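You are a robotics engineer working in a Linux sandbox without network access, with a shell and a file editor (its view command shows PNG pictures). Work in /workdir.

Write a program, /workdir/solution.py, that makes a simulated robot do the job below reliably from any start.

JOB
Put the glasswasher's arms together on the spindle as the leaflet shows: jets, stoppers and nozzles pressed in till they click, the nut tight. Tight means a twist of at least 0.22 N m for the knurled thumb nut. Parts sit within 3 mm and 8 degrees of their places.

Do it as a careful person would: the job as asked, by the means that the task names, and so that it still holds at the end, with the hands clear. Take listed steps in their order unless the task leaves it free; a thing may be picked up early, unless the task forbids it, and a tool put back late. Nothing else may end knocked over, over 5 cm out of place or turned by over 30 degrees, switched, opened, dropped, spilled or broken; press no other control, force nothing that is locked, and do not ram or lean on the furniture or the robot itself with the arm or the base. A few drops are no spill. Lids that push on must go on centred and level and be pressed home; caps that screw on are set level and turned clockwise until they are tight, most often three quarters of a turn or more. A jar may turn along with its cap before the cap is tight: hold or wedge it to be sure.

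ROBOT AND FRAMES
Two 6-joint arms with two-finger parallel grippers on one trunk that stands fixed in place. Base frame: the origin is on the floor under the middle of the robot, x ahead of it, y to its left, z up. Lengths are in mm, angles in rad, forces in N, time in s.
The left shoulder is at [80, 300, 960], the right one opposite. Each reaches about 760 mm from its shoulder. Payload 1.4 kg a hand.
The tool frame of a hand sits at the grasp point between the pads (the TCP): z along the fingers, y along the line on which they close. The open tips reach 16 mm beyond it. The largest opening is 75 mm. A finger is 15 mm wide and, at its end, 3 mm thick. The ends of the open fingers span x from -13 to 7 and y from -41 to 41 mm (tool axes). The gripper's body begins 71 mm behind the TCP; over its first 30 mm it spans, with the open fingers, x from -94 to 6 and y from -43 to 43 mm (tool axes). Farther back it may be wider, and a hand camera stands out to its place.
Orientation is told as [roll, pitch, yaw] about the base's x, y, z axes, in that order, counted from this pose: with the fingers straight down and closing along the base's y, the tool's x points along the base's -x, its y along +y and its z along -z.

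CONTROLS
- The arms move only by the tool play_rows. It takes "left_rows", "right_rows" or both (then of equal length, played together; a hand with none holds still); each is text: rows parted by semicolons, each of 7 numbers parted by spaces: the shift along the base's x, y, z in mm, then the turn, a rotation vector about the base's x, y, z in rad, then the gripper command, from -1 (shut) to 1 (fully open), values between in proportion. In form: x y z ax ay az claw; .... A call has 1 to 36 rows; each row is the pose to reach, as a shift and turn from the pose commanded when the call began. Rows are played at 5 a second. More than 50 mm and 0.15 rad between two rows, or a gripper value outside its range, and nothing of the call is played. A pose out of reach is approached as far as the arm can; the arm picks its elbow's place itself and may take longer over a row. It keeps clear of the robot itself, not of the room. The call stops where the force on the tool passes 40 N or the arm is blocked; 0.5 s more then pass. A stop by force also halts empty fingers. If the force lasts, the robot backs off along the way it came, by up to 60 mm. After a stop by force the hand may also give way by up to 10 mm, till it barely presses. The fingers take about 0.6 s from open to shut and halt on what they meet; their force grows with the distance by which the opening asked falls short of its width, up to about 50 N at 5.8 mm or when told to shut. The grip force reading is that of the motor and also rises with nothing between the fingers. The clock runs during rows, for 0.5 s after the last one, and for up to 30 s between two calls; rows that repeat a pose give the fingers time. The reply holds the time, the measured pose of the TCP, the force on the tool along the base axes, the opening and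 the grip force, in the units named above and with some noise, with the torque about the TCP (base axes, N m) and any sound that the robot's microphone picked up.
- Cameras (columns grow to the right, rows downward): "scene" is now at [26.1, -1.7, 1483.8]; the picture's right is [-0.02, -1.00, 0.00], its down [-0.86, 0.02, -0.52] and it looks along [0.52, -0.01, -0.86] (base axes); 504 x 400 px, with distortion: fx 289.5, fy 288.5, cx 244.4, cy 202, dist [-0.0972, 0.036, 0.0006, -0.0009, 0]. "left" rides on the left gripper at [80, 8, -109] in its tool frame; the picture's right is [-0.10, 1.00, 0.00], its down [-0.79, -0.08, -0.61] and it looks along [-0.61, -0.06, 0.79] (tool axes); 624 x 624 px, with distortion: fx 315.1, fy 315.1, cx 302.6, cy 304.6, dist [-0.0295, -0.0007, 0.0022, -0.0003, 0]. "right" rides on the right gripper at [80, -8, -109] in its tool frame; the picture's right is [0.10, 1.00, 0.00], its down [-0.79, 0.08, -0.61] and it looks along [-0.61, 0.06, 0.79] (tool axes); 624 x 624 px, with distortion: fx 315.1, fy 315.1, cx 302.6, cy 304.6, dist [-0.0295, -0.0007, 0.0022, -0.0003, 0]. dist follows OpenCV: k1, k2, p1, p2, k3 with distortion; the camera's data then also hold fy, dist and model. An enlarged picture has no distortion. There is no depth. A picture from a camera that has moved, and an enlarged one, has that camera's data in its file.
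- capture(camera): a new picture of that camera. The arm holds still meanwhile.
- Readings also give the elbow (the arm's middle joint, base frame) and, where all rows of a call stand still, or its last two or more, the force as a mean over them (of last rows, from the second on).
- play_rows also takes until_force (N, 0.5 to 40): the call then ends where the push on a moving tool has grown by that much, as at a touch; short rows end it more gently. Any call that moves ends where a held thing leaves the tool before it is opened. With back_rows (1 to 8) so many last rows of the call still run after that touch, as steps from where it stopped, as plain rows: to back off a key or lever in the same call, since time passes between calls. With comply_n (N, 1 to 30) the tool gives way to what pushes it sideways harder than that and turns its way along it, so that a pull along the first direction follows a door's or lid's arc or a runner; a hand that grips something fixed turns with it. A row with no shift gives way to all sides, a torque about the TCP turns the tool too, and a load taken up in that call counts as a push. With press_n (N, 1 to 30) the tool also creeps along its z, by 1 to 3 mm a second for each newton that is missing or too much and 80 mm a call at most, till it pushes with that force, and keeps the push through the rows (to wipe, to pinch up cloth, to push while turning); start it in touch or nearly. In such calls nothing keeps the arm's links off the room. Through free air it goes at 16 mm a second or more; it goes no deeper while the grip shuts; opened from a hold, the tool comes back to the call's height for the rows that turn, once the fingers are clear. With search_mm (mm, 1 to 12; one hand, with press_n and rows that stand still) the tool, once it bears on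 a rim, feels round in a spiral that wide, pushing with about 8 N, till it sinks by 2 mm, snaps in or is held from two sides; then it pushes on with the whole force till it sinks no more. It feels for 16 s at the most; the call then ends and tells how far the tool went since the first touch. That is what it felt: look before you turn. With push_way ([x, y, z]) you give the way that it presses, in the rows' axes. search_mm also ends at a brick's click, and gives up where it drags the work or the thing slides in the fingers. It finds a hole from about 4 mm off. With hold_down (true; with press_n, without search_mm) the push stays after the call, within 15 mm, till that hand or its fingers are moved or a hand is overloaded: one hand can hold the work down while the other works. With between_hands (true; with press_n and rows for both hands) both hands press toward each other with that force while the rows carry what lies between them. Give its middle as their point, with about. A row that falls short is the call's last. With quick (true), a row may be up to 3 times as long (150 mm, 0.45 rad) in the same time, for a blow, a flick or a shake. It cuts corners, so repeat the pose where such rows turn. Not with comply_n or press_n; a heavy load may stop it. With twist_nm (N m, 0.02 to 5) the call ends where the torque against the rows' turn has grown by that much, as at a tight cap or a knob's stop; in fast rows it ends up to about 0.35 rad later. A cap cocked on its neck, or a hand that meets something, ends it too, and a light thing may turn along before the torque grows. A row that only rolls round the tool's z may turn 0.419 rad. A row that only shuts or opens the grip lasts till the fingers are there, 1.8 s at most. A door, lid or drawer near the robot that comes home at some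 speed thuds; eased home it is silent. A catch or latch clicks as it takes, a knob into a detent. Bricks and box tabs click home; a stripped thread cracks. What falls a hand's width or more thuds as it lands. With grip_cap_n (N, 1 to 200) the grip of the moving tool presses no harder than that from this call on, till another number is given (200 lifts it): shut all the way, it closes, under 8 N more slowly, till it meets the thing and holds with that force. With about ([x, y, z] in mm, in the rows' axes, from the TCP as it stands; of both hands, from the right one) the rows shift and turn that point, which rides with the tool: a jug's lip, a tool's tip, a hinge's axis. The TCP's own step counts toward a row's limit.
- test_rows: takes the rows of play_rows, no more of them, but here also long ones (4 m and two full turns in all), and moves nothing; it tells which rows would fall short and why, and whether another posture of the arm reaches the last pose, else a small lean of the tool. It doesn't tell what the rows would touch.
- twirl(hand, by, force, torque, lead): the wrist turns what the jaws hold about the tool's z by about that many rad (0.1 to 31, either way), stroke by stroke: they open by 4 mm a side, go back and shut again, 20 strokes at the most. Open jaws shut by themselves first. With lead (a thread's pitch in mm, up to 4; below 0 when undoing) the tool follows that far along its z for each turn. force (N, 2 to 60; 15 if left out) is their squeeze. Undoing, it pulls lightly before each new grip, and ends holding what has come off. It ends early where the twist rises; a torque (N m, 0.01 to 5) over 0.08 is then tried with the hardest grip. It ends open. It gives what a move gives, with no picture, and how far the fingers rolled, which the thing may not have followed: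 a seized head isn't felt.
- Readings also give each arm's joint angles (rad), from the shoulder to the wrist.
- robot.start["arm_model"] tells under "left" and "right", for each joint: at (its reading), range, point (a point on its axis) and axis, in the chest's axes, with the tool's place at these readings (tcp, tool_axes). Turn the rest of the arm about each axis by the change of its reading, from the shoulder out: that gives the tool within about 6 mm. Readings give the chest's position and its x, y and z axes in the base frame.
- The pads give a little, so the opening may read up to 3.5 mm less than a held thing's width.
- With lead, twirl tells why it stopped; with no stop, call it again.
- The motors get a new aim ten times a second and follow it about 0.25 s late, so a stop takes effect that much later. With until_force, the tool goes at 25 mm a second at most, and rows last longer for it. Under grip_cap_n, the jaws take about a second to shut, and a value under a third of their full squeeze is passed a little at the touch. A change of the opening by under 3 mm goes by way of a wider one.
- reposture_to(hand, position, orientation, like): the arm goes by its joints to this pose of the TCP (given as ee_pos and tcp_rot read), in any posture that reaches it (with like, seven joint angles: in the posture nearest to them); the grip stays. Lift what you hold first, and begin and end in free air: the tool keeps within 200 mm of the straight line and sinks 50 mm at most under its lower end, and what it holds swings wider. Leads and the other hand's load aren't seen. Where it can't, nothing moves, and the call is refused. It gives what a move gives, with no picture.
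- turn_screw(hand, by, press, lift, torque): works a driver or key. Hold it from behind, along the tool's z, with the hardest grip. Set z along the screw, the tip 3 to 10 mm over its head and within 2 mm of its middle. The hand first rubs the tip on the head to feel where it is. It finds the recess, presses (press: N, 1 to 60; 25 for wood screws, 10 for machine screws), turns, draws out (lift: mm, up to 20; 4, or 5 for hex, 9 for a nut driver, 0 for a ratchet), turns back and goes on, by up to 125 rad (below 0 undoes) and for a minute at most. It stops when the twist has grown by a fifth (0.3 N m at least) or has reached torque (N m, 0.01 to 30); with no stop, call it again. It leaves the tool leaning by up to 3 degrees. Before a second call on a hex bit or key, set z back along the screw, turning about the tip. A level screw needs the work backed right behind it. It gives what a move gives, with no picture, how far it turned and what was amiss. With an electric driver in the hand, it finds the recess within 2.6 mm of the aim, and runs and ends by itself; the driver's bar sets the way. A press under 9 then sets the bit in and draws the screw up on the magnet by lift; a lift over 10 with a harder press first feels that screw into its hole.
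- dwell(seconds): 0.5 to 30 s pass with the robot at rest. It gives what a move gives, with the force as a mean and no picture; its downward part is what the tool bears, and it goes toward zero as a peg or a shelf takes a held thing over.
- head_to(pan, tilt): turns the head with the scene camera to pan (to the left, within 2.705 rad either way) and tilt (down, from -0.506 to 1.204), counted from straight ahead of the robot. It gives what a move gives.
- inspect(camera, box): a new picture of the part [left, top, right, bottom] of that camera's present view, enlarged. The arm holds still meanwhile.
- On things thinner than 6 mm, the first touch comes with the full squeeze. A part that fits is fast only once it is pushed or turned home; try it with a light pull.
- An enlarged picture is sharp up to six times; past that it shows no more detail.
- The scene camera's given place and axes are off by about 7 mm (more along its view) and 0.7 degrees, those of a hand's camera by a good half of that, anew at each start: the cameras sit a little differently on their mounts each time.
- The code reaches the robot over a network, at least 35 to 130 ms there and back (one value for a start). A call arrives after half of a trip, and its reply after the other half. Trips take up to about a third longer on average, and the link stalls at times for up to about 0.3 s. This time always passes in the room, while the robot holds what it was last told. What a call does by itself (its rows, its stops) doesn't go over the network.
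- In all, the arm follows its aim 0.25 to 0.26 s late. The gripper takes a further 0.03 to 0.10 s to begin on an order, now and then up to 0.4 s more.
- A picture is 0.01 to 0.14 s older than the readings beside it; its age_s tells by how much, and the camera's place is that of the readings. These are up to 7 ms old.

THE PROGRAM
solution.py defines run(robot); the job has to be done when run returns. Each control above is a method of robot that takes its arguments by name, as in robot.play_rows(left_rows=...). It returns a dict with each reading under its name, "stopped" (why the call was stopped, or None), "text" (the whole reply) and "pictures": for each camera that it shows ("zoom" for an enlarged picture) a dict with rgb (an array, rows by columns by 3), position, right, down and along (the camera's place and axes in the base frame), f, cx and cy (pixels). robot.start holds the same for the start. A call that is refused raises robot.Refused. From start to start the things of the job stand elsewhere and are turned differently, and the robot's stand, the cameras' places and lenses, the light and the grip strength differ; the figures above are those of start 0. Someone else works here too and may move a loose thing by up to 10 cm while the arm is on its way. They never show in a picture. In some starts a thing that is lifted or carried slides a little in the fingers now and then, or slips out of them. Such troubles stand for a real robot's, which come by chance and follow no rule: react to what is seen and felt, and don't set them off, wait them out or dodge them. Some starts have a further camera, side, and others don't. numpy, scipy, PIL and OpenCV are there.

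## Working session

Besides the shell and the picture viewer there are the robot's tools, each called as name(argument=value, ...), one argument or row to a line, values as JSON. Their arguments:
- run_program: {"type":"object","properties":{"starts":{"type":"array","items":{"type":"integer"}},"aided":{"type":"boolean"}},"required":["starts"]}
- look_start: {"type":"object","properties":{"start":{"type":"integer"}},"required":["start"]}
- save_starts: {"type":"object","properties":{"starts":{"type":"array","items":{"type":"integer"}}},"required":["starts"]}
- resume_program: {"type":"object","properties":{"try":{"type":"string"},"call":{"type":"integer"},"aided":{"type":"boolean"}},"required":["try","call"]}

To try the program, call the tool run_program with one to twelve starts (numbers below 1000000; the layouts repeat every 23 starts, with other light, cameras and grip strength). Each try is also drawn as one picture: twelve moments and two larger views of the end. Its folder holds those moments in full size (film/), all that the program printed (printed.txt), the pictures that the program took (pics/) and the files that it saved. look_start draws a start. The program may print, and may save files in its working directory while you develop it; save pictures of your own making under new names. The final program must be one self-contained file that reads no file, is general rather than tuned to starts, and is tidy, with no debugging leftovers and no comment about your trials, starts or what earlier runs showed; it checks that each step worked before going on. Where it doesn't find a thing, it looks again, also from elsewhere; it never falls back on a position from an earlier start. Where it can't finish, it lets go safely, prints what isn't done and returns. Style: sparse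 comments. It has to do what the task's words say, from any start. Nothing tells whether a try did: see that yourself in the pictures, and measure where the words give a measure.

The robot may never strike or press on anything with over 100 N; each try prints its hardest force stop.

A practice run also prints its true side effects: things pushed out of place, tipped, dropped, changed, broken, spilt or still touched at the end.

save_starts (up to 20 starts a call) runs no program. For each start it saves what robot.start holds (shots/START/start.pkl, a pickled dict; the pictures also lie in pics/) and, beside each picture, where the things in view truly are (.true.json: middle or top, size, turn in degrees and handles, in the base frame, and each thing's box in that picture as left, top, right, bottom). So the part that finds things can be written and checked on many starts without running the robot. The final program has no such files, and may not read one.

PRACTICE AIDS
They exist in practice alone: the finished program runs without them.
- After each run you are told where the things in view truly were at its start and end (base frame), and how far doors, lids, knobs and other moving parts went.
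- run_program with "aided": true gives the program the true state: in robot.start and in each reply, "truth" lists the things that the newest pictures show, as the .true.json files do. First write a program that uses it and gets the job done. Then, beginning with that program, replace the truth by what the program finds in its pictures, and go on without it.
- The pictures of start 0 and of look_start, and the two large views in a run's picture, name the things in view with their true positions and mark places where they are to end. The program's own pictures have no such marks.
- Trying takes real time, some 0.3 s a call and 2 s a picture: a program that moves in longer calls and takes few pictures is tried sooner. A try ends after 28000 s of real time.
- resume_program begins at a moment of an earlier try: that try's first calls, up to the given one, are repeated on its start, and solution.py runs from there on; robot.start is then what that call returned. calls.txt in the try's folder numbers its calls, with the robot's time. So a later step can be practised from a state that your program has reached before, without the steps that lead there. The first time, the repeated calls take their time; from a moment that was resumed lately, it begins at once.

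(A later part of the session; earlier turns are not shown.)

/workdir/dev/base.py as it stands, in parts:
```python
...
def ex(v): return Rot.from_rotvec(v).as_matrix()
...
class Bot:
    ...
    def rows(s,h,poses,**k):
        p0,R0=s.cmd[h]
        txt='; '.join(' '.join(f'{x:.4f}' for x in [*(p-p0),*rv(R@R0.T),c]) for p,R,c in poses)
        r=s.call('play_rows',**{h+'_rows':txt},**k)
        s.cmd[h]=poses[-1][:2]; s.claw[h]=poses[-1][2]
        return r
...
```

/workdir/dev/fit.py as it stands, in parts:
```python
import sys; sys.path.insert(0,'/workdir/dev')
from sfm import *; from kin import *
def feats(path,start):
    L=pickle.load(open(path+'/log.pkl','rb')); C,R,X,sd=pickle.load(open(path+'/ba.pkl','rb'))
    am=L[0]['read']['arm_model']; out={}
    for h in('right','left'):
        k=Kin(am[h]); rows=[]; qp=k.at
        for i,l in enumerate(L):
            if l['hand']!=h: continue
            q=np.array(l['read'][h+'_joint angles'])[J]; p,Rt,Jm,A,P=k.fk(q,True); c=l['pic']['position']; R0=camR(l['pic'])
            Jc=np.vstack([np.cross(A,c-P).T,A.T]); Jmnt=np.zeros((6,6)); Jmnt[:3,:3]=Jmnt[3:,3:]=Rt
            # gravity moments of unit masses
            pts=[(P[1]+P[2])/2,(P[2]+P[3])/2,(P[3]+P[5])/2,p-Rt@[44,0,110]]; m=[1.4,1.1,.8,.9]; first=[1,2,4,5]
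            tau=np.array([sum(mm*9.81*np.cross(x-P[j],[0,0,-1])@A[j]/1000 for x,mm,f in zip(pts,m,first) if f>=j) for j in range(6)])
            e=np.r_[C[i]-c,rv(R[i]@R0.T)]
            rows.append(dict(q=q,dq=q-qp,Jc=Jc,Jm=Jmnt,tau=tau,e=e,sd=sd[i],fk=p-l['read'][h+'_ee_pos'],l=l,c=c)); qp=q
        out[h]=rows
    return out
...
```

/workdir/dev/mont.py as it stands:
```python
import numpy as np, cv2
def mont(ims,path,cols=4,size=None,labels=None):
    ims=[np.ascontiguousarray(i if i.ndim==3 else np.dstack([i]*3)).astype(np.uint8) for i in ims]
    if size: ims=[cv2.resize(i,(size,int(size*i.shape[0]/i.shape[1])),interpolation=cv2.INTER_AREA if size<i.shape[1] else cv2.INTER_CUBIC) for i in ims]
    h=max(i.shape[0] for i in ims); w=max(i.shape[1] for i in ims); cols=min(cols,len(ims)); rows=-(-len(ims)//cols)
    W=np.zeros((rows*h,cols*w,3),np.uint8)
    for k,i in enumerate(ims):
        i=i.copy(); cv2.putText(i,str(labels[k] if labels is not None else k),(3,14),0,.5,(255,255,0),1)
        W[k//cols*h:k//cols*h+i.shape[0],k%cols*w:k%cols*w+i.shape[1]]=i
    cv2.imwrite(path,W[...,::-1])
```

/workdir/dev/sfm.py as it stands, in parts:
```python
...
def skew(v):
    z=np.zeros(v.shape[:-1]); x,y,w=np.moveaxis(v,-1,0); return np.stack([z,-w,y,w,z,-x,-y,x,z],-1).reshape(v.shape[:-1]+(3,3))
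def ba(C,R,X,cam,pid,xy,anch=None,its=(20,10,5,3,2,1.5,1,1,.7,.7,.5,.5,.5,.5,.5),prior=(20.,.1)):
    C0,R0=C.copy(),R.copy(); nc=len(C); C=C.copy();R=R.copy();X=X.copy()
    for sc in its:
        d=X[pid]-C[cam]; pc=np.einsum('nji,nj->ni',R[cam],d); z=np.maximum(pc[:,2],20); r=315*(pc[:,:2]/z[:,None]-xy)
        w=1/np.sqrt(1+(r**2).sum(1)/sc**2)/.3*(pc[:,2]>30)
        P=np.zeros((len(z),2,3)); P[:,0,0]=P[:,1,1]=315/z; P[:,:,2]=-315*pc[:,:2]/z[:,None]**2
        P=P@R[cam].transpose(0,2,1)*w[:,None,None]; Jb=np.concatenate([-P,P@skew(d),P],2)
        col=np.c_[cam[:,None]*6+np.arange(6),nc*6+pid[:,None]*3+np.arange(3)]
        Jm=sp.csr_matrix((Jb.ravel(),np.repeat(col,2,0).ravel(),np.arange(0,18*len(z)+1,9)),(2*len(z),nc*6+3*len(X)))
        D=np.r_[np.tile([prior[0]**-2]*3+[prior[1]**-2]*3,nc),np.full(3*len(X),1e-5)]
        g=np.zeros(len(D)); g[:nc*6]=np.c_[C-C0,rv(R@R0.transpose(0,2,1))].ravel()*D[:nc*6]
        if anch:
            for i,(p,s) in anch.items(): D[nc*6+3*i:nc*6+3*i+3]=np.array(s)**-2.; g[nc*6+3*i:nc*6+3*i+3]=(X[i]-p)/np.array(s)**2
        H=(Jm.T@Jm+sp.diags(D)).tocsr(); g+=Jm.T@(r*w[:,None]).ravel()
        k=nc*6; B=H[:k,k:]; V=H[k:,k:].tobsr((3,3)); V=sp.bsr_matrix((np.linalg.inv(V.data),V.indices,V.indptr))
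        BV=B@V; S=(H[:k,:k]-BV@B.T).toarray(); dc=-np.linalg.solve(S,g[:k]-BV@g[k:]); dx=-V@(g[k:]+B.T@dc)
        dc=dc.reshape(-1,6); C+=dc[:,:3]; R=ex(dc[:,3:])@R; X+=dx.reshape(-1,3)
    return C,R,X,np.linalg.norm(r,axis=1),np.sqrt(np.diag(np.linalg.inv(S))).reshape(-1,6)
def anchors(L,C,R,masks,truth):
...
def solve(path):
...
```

View /tmp/a.png

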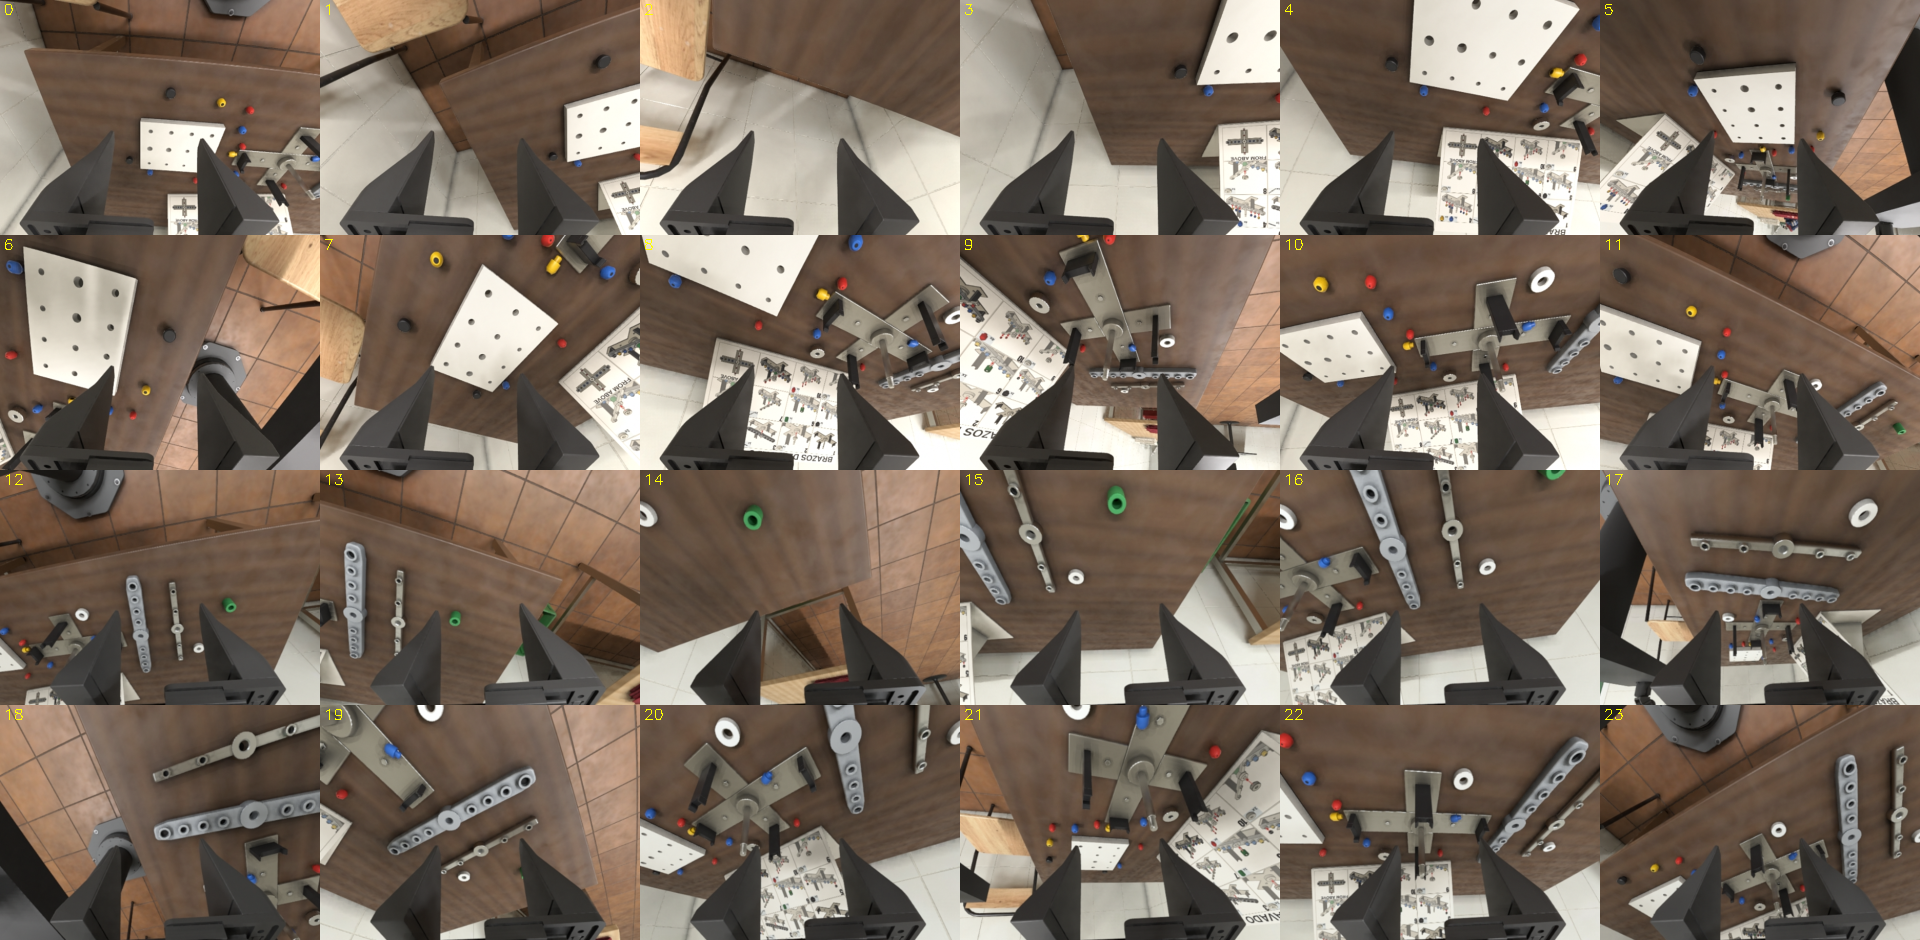

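```bash
cd /workdir; sed -i 's/return C,R,X,np.linalg.norm(r,axis=1),np.sqrt(np.diag(np.linalg.inv(S))).reshape(-1,6)/ba.cov=np.linalg.inv(S)\n    return C,R,X,np.linalg.norm(r,axis=1),np.sqrt(np.diag(ba.cov)).reshape(-1,6)/; s/pickle.dump((C,R,X,sd),open(path+.\/ba.pkl.,.wb.))/pickle.dump((C,R,X,sd),open(path+"\/ba.pkl","wb")); np.save(path+"\/cov.npy",ba.cov)/' dev/sfm.py
cat > /tmp/t.py <<'EOF'
import sys,os; sys.path.insert(0,'/workdir/dev')
from sfm import *
for s in sys.argv[1:]: solve(s)
EOF
python3 /tmp/t.py runs/007_start0 runs/010_start{5,9,13,15,18} > /tmp/o1
cat > dev/ard.py <<'EOF'
import sys; sys.path.insert(0,'/workdir/dev')
from fit import *
from scipy.optimize import minimize
np.set_printoptions(precision=2,suppress=True,linewidth=200)
D=np.pi/180; Q0=np.array([0,0,np.pi/2,np.pi/2,np.pi/2,0]); sets=[]
names=[f'L{i}{a}' for i in range(6) for a in('tx','ty','tz','rx','ry','rz')]+['Mtx','Mty','Mtz','Mrx','Mry','Mrz']+[f'sag{i}' for i in(1,2,3,4)]+['sagb']+[f'bl{i}' for i in range(6)]+[f'gain{i}' for i in range(6)]+[f'sin{i}' for i in range(12)]
for path in ['runs/007_start0']+[f'runs/010_start{s}' for s in(9,13,15,18,5)]:
    F=feats(path,0); cov=np.load(path+'/cov.npy'); rows=F['right']+F['left']; am=rows[0]['l']['read']['arm_model']; A=[]
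    for r in rows:
        h=r['l']['hand']; k=Kin(am[h]); q=r['q']; _,_,_,AX,P=k.fk(q,True); AX0=k.fk(Q0,True)[3]; R=np.eye(3); cols=[]
        for i in range(6):
            G=np.eye(6); G[:3,3:]=-skew(r['c']-P[i]); G[:,:3]=G[:,:3]@R; G[:,3:]=G[:,3:]@R*D; cols.append(G); R=R@ex(AX0[i]*(q[i]-Q0[i]))
        sg=np.array([1 if h=='right' else -1,1,1,1,-1 if h=='right' else 1,1])
        cols+=[r['Jm']*[1,1,1,D,D,D],(r['Jc']*r['tau']*D)[:,1:5]]
        cols.append(np.r_[np.cross(AX[1],r['c']-P[0]),AX[1]][:,None]*r['tau'][1]*D)
        cols+=[r['Jc']*np.sign(r['dq'])*D,r['Jc']*(q-[0,.8,.8,1.2,1.57,0])*D,r['Jc']*np.sin(q)*D,r['Jc']*np.cos(q)*D]
        a=np.hstack(cols); A.append(np.c_[a,0*a] if h=='right' else np.c_[0*a,a])
    e=np.array([r['e'] for r in rows]); ok=np.array([r['sd'][:3].max()<2.0 and np.abs(r['e'][:3]).max()<25 for r in rows])
    sets.append([np.array(A),e,cov,ok])
n=len(names); sd=np.array([1.,1,1,.5,.5,.5]*6+[3,3,3,2,2,2]+[.1,.1,.5,.5,.05]+[.05]*6+[.3]*18); mu=np.zeros(n); pn=np.array([.3]*3+[.05*D]*3)
for it in range(60):
    M=[];V=[];RN=[];NN=[]
    for s in sets:
        A,e,cov,ok=s; idx=np.repeat(ok,6); A_=A[ok].reshape(-1,2*n); e_=e[ok].ravel(); S=np.tile(sd,2)**2; m=np.tile(mu,2)
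        N=np.tile(pn**2,ok.sum()); Ki=np.linalg.inv((A_*S)@A_.T+cov[np.ix_(idx,idx)]*1.5+np.diag(N)); al=Ki@(e_-A_@m)
        M+=list((m+S*(A_.T@al)).reshape(2,n)); V+=list((S-S**2*np.einsum('ij,ij->j',A_,Ki@A_)).reshape(2,n))
        RN+=list(((N*al)**2).reshape(-1,6)); NN+=list((N*np.diag(Ki)).reshape(-1,6))
        if it in(3,8,15):
            z=np.abs(al/np.sqrt(np.diag(Ki))).reshape(-1,6).max(1); ok[np.nonzero(ok)[0][z>4.5]]=False
    M=np.array(M);V=np.array(V); g=1-V/sd**2
    mu[42:53]=M.mean(0)[42:53]; sd=np.maximum(np.sqrt(((M-mu)**2).sum(0)/np.maximum(g.sum(0),1e-6)),1e-3); pn=np.sqrt(np.sum(RN,0)/np.sum(NN,0))
print('pic noise',pn/[1,1,1,D,D,D],[s[3].sum() for s in sets])
for i in range(n):
    if sd[i]>.03 or mu[i]: print(names[i],round(mu[i],3),round(sd[i],3),M[:,i] if sd[i]>.25 else '')
EOF
python3 dev/ard.py
```

```text
pic noise [0.3  0.68 0.38 0.07 0.08 0.11] [np.int64(71), np.int64(53), np.int64(47), np.int64(45), np.int64(49), np.int64(34)]
L0tx 0.0 8.95 [ -3.24   5.03  -0.84   5.2    4.11  -8.43 -22.77   1.24  10.93   0.77  11.77  -5.09]
L0ty 0.0 2.574 [ 0.07 -3.91  4.17 -2.23  0.04  0.92 -1.28 -4.37  0.11  0.99  3.47 -1.86]
L0tz 0.0 1.637 [-0.59 -1.91 -0.34 -1.   -0.32  0.49  1.06 -0.54 -1.5  -0.83 -0.88 -0.82]
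L0rx 0.0 0.11 
L0ry 0.0 0.96 [-1.25 -0.74 -0.96 -1.4  -0.85 -0.49 -0.29 -1.18 -1.46 -0.81 -0.56 -0.6 ]
L0rz 0.0 0.089 
L1tx 0.0 0.311 [-0.17  0.11 -0.05  0.04 -0.14 -0.06 -0.17  0.01 -0.03 -0.12 -0.08 -0.11]
L1tz 0.0 1.637 [-0.59 -1.91 -0.34 -1.   -0.32  0.49  1.06 -0.54 -1.5  -0.83 -0.88 -0.82]
L1rx 0.0 0.087 
L1ry 0.0 0.461 [ 0.43  0.02  0.17  0.93  0.24 -0.22 -0.05  0.49  0.84  0.18  0.45  0.06]
L1rz 0.0 0.317 [-0.14 -0.42  0.62 -0.05 -0.52  0.28 -0.07 -0.2   0.21 -0.05 -0.01  0.11]
L2tx 0.0 0.299 [-0.03  0.   -0.08  0.12 -0.05 -0.07  0.05  0.02  0.06 -0.01  0.11  0.05]
L2tz 0.0 0.549 [ 0.19 -0.01  0.07 -0.16 -0.21 -0.01 -1.29  0.08 -0.37 -0.16 -0.17 -0.01]
L2ry 0.0 0.33 [ 0.38 -0.01  0.51 -0.17  0.41  0.25 -0.33  0.13  0.07  0.16 -0.37 -0.22]
L2rz 0.0 0.093 
L3tx 0.0 0.659 [ 0.25  0.48 -0.26  0.55 -0.27  0.47 -0.8  -0.05 -0.17  0.44 -0.59 -1.  ]
L3ry 0.0 2.207 [-1.63  1.32 -1.14  1.49  0.36 -2.34 -5.55 -0.16  2.   -0.06  2.75 -1.5 ]
L3rz 0.0 0.08 
L4tz 0.0 0.309 [ 0.07 -0.22 -0.01 -0.1   0.12  0.13 -0.06  0.14  0.03  0.02 -0.03  0.01]
L4rx 0.0 1.066 [ 0.25  1.48 -1.68  0.86  1.05 -0.29  0.13  1.55 -0.89  0.18 -0.76  0.55]
L5tz 0.0 0.634 [ 0.42  0.15 -0.04  0.14  0.09  0.23 -0.32  0.19 -0.09 -0.    0.05  0.09]
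L5rx 0.0 0.72 [ 0.44  0.36 -1.31  0.06  0.24 -0.95 -0.31  0.09 -0.22  0.28  0.41 -0.42]
L5rz 0.0 2.603 [ 1.24 -3.2   1.86 -1.59  2.85  2.3  -0.76 -2.62 -0.26  1.28  5.72 -2.85]
Mtx 0.0 3.014 [ 4.76 -0.93  0.68  5.17  0.95  3.67 -4.87  2.58  1.74 -0.63  0.38  3.03]
Mty 0.0 2.578 [ 4.41  2.45 -0.16 -2.45 -3.   -1.65 -0.77 -2.18 -0.56  2.13 -2.87  4.21]
Mtz 0.0 1.897 [-3.79 -1.39  0.38 -1.26 -0.77 -2.02  2.88 -1.68  0.81  0.04 -0.42 -0.77]
Mrx 0.0 0.293 [-0.14  0.49 -0.32 -0.21 -0.33 -0.45  0.35  0.29  0.16 -0.25 -0.    0.01]
Mry 0.0 0.271 [-0.1  -0.42 -0.36 -0.14  0.1  -0.02 -0.3  -0.26  0.03 -0.35  0.26 -0.41]
sag1 0.033 0.001 
sag2 0.011 0.001 
sag3 0.475 0.109 
sag4 0.318 0.001 
sagb 0.001 0.001 
bl0 -0.108 0.017 
bl1 -0.053 0.014 
bl2 -0.007 0.015 
bl3 -0.061 0.029 
bl4 -0.095 0.009 
bl5 -0.128 0.043 
sin2 0.0 0.062 
sin3 0.0 0.034 
sin4 0.0 0.033 
sin5 0.0 0.04 
sin10 0.0 0.508 [0.35 0.23 0.39 0.36 0.51 0.23 0.79 0.7  0.52 0.38 0.48 0.59]
sin11 0.0 0.108 
```

```bash
mkdir -p /workdir/src; cd /workdir
cat > src/a_geometry.py <<'EOF'
"""Assembles the glasswasher's wash and rinse arms on their spindle.

The hand cameras survey the table and calibrate both arms. Each part is then
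measured closely, gripped, measured again in the hand, fitted and checked.
Lengths are in mm and angles in rad.
"""
import cv2
import numpy as np
from scipy import ndimage, sparse
from scipy.sparse.csgraph import connected_components
from scipy.spatial.transform import Rotation

DEG = np.pi / 180
UP = np.array([0., 0., 1.])
TOOL_DOWN = np.diag([-1., 1., -1.])
TABLE = 740.  # the calibration shifts the frame until the table top lies here
SIDES = {"right": -1, "left": 1}
JOINTS = [0, 1, 3, 4, 5, 6]


class Trouble(Exception):
    """A step did not work out."""


def vec(*values):
    return np.array(values, float)


def norm(v):
    return np.linalg.norm(v, axis=-1)


def unit(v):
    return v / np.maximum(norm(v), 1e-12)[..., None]


def wrap(angle, period=2 * np.pi):
    return (angle + period / 2) % period - period / 2


def skew(v):
    x, y, z = np.moveaxis(np.asarray(v, float), -1, 0)
    o = 0 * x
    return np.stack([o, -z, y, z, o, -x, -y, x, o], -1).reshape(x.shape + (3, 3))


def turn(v):
    return cv2.Rodrigues(np.asarray(v, float))[0]


def turn_of(matrix):
    return Rotation.from_matrix(matrix).as_rotvec()


def nearest_rotation(matrix):
    u, _, vt = np.linalg.svd(matrix)
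    return u @ vt


def frame(rotation=None, position=(0, 0, 0)):
    pose = np.eye(4)
    if rotation is not None:
        pose[:3, :3] = rotation
    pose[:3, 3] = position
    return pose


def level(position, yaw=0.):
    return frame(turn(yaw * UP), position)


def yaw_of(pose):
    return np.arctan2(pose[1, 0], pose[0, 0])


def inverse(pose):
    return frame(pose[:3, :3].T, -pose[:3, 3] @ pose[:3, :3])


def apply(pose, points):
    return np.asarray(points, float) @ pose[:3, :3].T + pose[:3, 3]


def moved(pose, shift=(0, 0, 0), rotation=(0, 0, 0)):
    return frame(turn(rotation) @ pose[:3, :3], pose[:3, 3] + shift)


def gap(pose, origin):
    """Shift and rotation vector that lead from origin to pose."""
    return np.r_[pose[:3, 3] - origin[:3, 3], turn_of(pose[:3, :3] @ origin[:3, :3].T)]


def tool_axes(heading, lean):
    """Fingers close level; with lean > 0 they point forward along the heading."""
    return turn(heading * UP) @ turn([0, -lean, 0]) @ TOOL_DOWN


def tip_onto(a, b):
    """Smallest rotation that takes direction a to b."""
    axis = np.cross(a, b)
    if norm(axis) < 1e-9:
        return np.eye(3) if a @ b > 0 else turn(np.pi * unit(np.cross(a, [.6, .8, .1])))
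    return turn(unit(axis) * np.arctan2(norm(axis), a @ b))


def tilt_of(pose):
    return np.arccos(np.clip(pose[2, 2], -1, 1))


class Picture:
    """A hand camera's picture; pose is the best estimate of the camera's true pose."""

    def __init__(self, data, side, joints, play, opening):
        self.rgb = np.asarray(data["rgb"], np.uint8)
        self.side, self.joints, self.play, self.opening = side, joints, play, opening
        self.f = data["f"]
        self.matrix = np.array([[self.f, 0, data["cx"]], [0, data.get("fy", self.f), data["cy"]], [0, 0, 1.]])
        self.dist = np.array(data.get("dist", np.zeros(5)), float)
        axes = nearest_rotation(np.c_[data["right"], data["down"], data["along"]])
        self.read = frame(axes, data["position"])
        self.pose = self.read.copy()
        self.tool = None
        self.size = vec(self.rgb.shape[1], self.rgb.shape[0])

    @property
    def eye(self):
        return self.pose[:3, 3]

    def local(self, points):
        return (np.asarray(points, float) - self.eye) @ self.pose[:3, :3]

    def project(self, points):
        p = self.local(points)
        depth = np.maximum(p[..., 2], 1.)
        x, y = np.clip(p[..., 0] / depth, -2, 2), np.clip(p[..., 1] / depth, -2, 2)
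        if self.dist.any():
            k1, k2, p1, p2, k3 = self.dist
            r2 = x * x + y * y
            s = 1 + r2 * (k1 + r2 * (k2 + r2 * k3))
            x, y = (x * s + 2 * p1 * x * y + p2 * (r2 + 2 * x * x),
                    y * s + 2 * p2 * x * y + p1 * (r2 + 2 * y * y))
        k = self.matrix
        return np.stack([x * k[0, 0] + k[0, 2], y * k[1, 1] + k[1, 2]], -1)

    def normalise(self, pixels):
        pixels = np.asarray(pixels, float).reshape(-1, 1, 2)
        return cv2.undistortPoints(pixels, self.matrix, self.dist).reshape(-1, 2)

    def rays(self, pixels):
        xy = self.normalise(pixels)
        return unit(np.c_[xy, np.ones(len(xy))]) @ self.pose[:3, :3].T

    def shows(self, pixels, margin=2):
        return ((pixels >= margin) & (pixels <= self.size - 1 - margin)).all(-1)


def sample(image, pixels):
    pixels = np.asarray(pixels, np.float32)
    flat = pixels.reshape(-1, pixels.shape[-2], 2)
    values = cv2.remap(image, flat, None, cv2.INTER_LINEAR, borderMode=cv2.BORDER_REPLICATE)
    return values.reshape(pixels.shape[:-1] + image.shape[2:])
EOF
cat > src/b_kinematics.py <<'EOF'


class Chain:
    """An arm's kinematics as the motors tell it, and a fitted model of the true arm."""

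    HOME = vec(0, 0, np.pi / 2, np.pi / 2, np.pi / 2, 0)
    # Errors: a shift and turn before each joint, the camera's mount, sag, and each joint's play.
    MEAN = np.r_[0, 0, 0, 0, -.85 * DEG, 0, 0, 0, 0, 0, .3 * DEG, 0, np.zeros(30),
                 vec(.03, .01, .48, .9) * DEG, vec(-.11, -.05, 0, -.06, -.1, -.13) * DEG]
    SPREAD = np.r_[(np.array([[10, 5, 3, .15, .45, .35], [.4, .3, .5, .1, .45, .1], [.4, .3, .5, .1, .4, .1],
                              [.6, .3, .4, .1, 2.6, .1], [.3, .3, .4, 1.5, .1, .1], [.3, .3, .5, .5, .1, 2.9],
                              [2.8, 2.8, 2.6, .3, .3, .3]]) * [1, 1, 1, DEG, DEG, DEG]).ravel(),
                   vec(.02, .02, .15, .25) * DEG, np.full(6, .03 * DEG)]

    def __init__(self, model, chest):
        self.at = np.array(model["at"])[JOINTS]
        self.limits = np.array(model["range"])[JOINTS]
        self.points = np.array(model["point"])[JOINTS] + chest
        self.axes = unit(np.array(model["axis"])[JOINTS])
        self.tool = frame(nearest_rotation(np.array(model["tool_axes"]).T), np.array(model["tcp"]) + chest)
        self.tool, self.axes, self.points = self.walk(self.HOME)[:3]
        self.at = self.HOME
        self.shoulder = self.points[0]
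        self.errors = self.MEAN.copy()
        self.grip = np.eye(4)  # the fingers' true frame within the flange's tool frame

    def walk(self, q, links=None):
        rotation, shift = np.eye(3), np.zeros(3)
        axes, points, frames = [], [], []
        for j in range(6):
            p = self.points[j]
            frames.append(rotation)
            if links is not None:
                step = turn(links[j, 3:])
                shift = shift + rotation @ (links[j, :3] + p - step @ p)
                rotation = rotation @ step
            axes.append(rotation @ self.axes[j])
            points.append(rotation @ p + shift)
            step = turn(self.axes[j] * (q[j] - self.at[j]))
            shift = shift + rotation @ (p - step @ p)
            rotation = rotation @ step
        return frame(rotation, shift) @ self.tool, np.array(axes), np.array(points), frames

    def forward(self, q):
        return self.walk(q)[0]

    def weight_moments(self, q):
        tool, axes, p, _ = self.walk(q)
        masses = [(1, 1.4, (p[1] + p[2]) / 2), (2, 1.1, (p[2] + p[3]) / 2), (4, .8, (p[3] + p[5]) / 2),
                  (5, .9, apply(tool, [-44, 0, -110]))]
        moments = np.zeros(6)
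        for last, mass, centre in masses:
            lever = centre - p[:last + 1]
            moments[:last + 1] += mass * 9.81e-3 * (axes[:last + 1, 1] * lever[:, 0] - axes[:last + 1, 0] * lever[:, 1])
        return moments[1:5]

    def true_walk(self, q, play):
        bent = q + self.errors[46:] * play
        bent[1:5] += self.errors[42:46] * self.weight_moments(q)
        return self.walk(bent, self.errors[:36].reshape(6, 6))

    def true_tool(self, q, play=0.):
        return self.true_walk(q, play)[0] @ self.grip

    def true_camera(self, picture):
        """The camera's true pose and its derivatives by the errors."""
        q = picture.joints
        tool, axes, points, frames = self.true_walk(q, picture.play)
        mount = inverse(self.forward(q)) @ picture.read
        pose = tool @ moved(mount, self.errors[36:39], self.errors[39:42])
        blocks = []
        for axes_j, origin in zip(frames + [tool[:3, :3]], [*points, pose[:3, 3]]):
            blocks.append(np.block([[axes_j, skew(origin - pose[:3, 3]) @ axes_j], [np.zeros((3, 3)), axes_j]]))
        by_joint = np.c_[np.cross(axes, pose[:3, 3] - points), axes].T
        blocks += [by_joint[:, 1:5] * self.weight_moments(q), by_joint * picture.play]
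        return pose, np.hstack(blocks)

    def place(self, picture):
        picture.pose = self.true_camera(picture)[0]
        picture.tool = self.true_tool(picture.joints, picture.play)

    def solve(self, pose, q, steps=30):
        """Motor angles for a pose as the motors tell it, or None."""
        scale = vec(1, 1, 1, 200, 200, 200)
        for _ in range(steps):
            tool, axes, points, _ = self.walk(q)
            miss = gap(pose, tool) * scale
            if norm(miss) < .02:
                return q
            jacobian = np.c_[np.cross(axes, tool[:3, 3] - points), axes].T * scale[:, None]
            step = np.linalg.solve(jacobian.T @ jacobian + 9 * np.eye(6), jacobian.T @ miss)
            q = q + step * min(1, .5 / np.abs(step).max())
            q[2] = max(q[2], .3)
        return None

    def guess(self, pose):
        """Closed-form angles of the elbow-up posture, near enough to start from, or None."""
        p = self.points
        offset = apply(inverse(self.tool), [p[5, 0], p[5, 1], p[4, 2]])
        wrist, pointing = apply(pose, offset) - self.shoulder, pose[:3, 2]
        bearing = np.arctan2(wrist[1], wrist[0])
        ahead, across, down = pointing @ turn(bearing * UP) * [1, 1, -1]
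        pitch = np.arctan2(ahead, down)
        drop = p[3, 2] - p[4, 2]
        u = norm(wrist[:2]) - drop * np.sin(pitch) - (p[1, 0] - p[0, 0])
        v = wrist[2] + drop * np.cos(pitch) - (p[1, 2] - p[0, 2])
        upper, fore = norm(p[2] - p[1]), norm(p[3] - p[2])
        bend = (u * u + v * v - upper ** 2 - fore ** 2) / (2 * upper * fore)
        if abs(bend) > 1.1:
            return None
        bend = np.arccos(np.clip(bend, -.99, .99))
        q = np.zeros(6)
        q[0] = bearing * np.sign(self.axes[0, 2])
        q[1] = np.arctan2(u, v) - np.arctan2(fore * np.sin(bend), upper + fore * np.cos(bend))
        q[2] = bend + np.arcsin((p[3, 2] - p[2, 2]) / fore)
        q[3] = np.pi - pitch - q[1] - q[2]
        q[4] = np.pi / 2 + np.arcsin(np.clip(across, -1, 1)) * np.sign(self.axes[4, 0])
        tool, axes = self.walk(q)[:2]
        q[5] = np.arctan2(np.cross(tool[:3, 1], pose[:3, 1]) @ axes[5], tool[:3, 1] @ pose[:3, 1])
        return q

    def room(self, q):
        """Least distance of any joint from its end or from the stretched elbow."""
        return min((q - self.limits[:, 0]).min(), (self.limits[:, 1] - q).min(), q[2] - .45)

    def reach(self, pose, q=None, play=0., margin=.04):
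        """Motor angles that bring the true tool to the pose, or None."""
        if q is None:
            q = self.guess(pose)
            if q is None or self.room(q) < -.25:
                return None
        for _ in range(3):
            start = q
            q = self.solve(pose @ inverse(self.true_tool(q, play)) @ self.forward(q), q, 12)
            if q is None or np.abs(q - start).max() < .004:
                break
        return q if q is not None and self.room(q) >= margin else None
EOF
cat > dev/lib.py <<'EOF'
import glob,pickle,sys,os,time
sys.path.insert(0,'/workdir/dev')
for _f in sorted(glob.glob('/workdir/src/*.py')): exec(compile(open(_f).read(),_f,'exec'))
from mont import mont
np.set_printoptions(precision=2,suppress=True,linewidth=200)
def load_old(path):
    L=pickle.load(open(path+'/log.pkl','rb')); am=L[0]['read']['arm_model']
    chains={h:Chain(am[h],vec(0,0,960)) for h in SIDES}; P=[]; qp={h:np.array(am[h]['at'])[JOINTS] for h in SIDES}; pl={h:np.zeros(6) for h in SIDES}
    for l in L:
        h=l['hand']; q=np.array(l['read'][h+'_joint angles'])[JOINTS]
        pl[h]=np.clip(pl[h]+(q-qp[h])/.004,-1,1); qp[h]=q
        p=Picture(l['pic'],h,q,pl[h],l['read'][h+'_opening']); p.tag=l['tag']; chains[h].place(p); P.append(p)
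    truth=list({(t['name'],tuple(t['centre'])):t for l in L for t in l['read'].get('truth',[])}.values())
    return chains,P,truth
EOF
cat > /tmp/t.py <<'EOF'
exec(open('/workdir/dev/lib.py').read())
chains,P,truth=load_old('runs/007_start0')
t=time.time(); e=[]
for p in P:
    c=chains[p.side]; g=c.guess(c.forward(p.joints)); e.append(g-p.joints)
print(np.abs(e).max(0),time.time()-t)
t=time.time(); print(np.abs([chains[p.side].reach(p.tool,margin=-.1,play=p.play)-p.joints for p in P]).max(0)*1000,(time.time()-t)/len(P))
# gripper outline, averaged over starts
ims={h:np.mean([pickle.load(open(f'shots/{s}/start.pkl','rb'))['pictures'][h]['rgb'] for s in range(20)],0) for h in SIDES}
ims2={h:np.median([p.rgb for p in P if p.side==h],0) for h in SIDES}
mont([np.clip(ims2[h][230:560,20:560]*1.8,0,255) for h in SIDES],'/tmp/a.png',2,1000)
for h in SIDES: p=[p for p in P if p.side==h][0]; print(inverse(chains[h].forward(p.joints))@p.read)
EOF
python3 /tmp/t.py
```

```text
[0. 0. 0. 0. 0. 0.] 0.07252931594848633
[0.05 0.09 0.21 0.15 0.09 0.05] 0.005825108951992459
[[   0.1    -0.79   -0.61   80.45]
 [   1.      0.08    0.06   -8.37]
 [   0.     -0.61    0.79 -109.56]
 [   0.      0.      0.      1.  ]]
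[[  -0.1    -0.79   -0.61   80.08]
 [   1.     -0.08   -0.06    7.3 ]
 [  -0.     -0.61    0.79 -110.21]
 [   0.      0.      0.      1.  ]]
```

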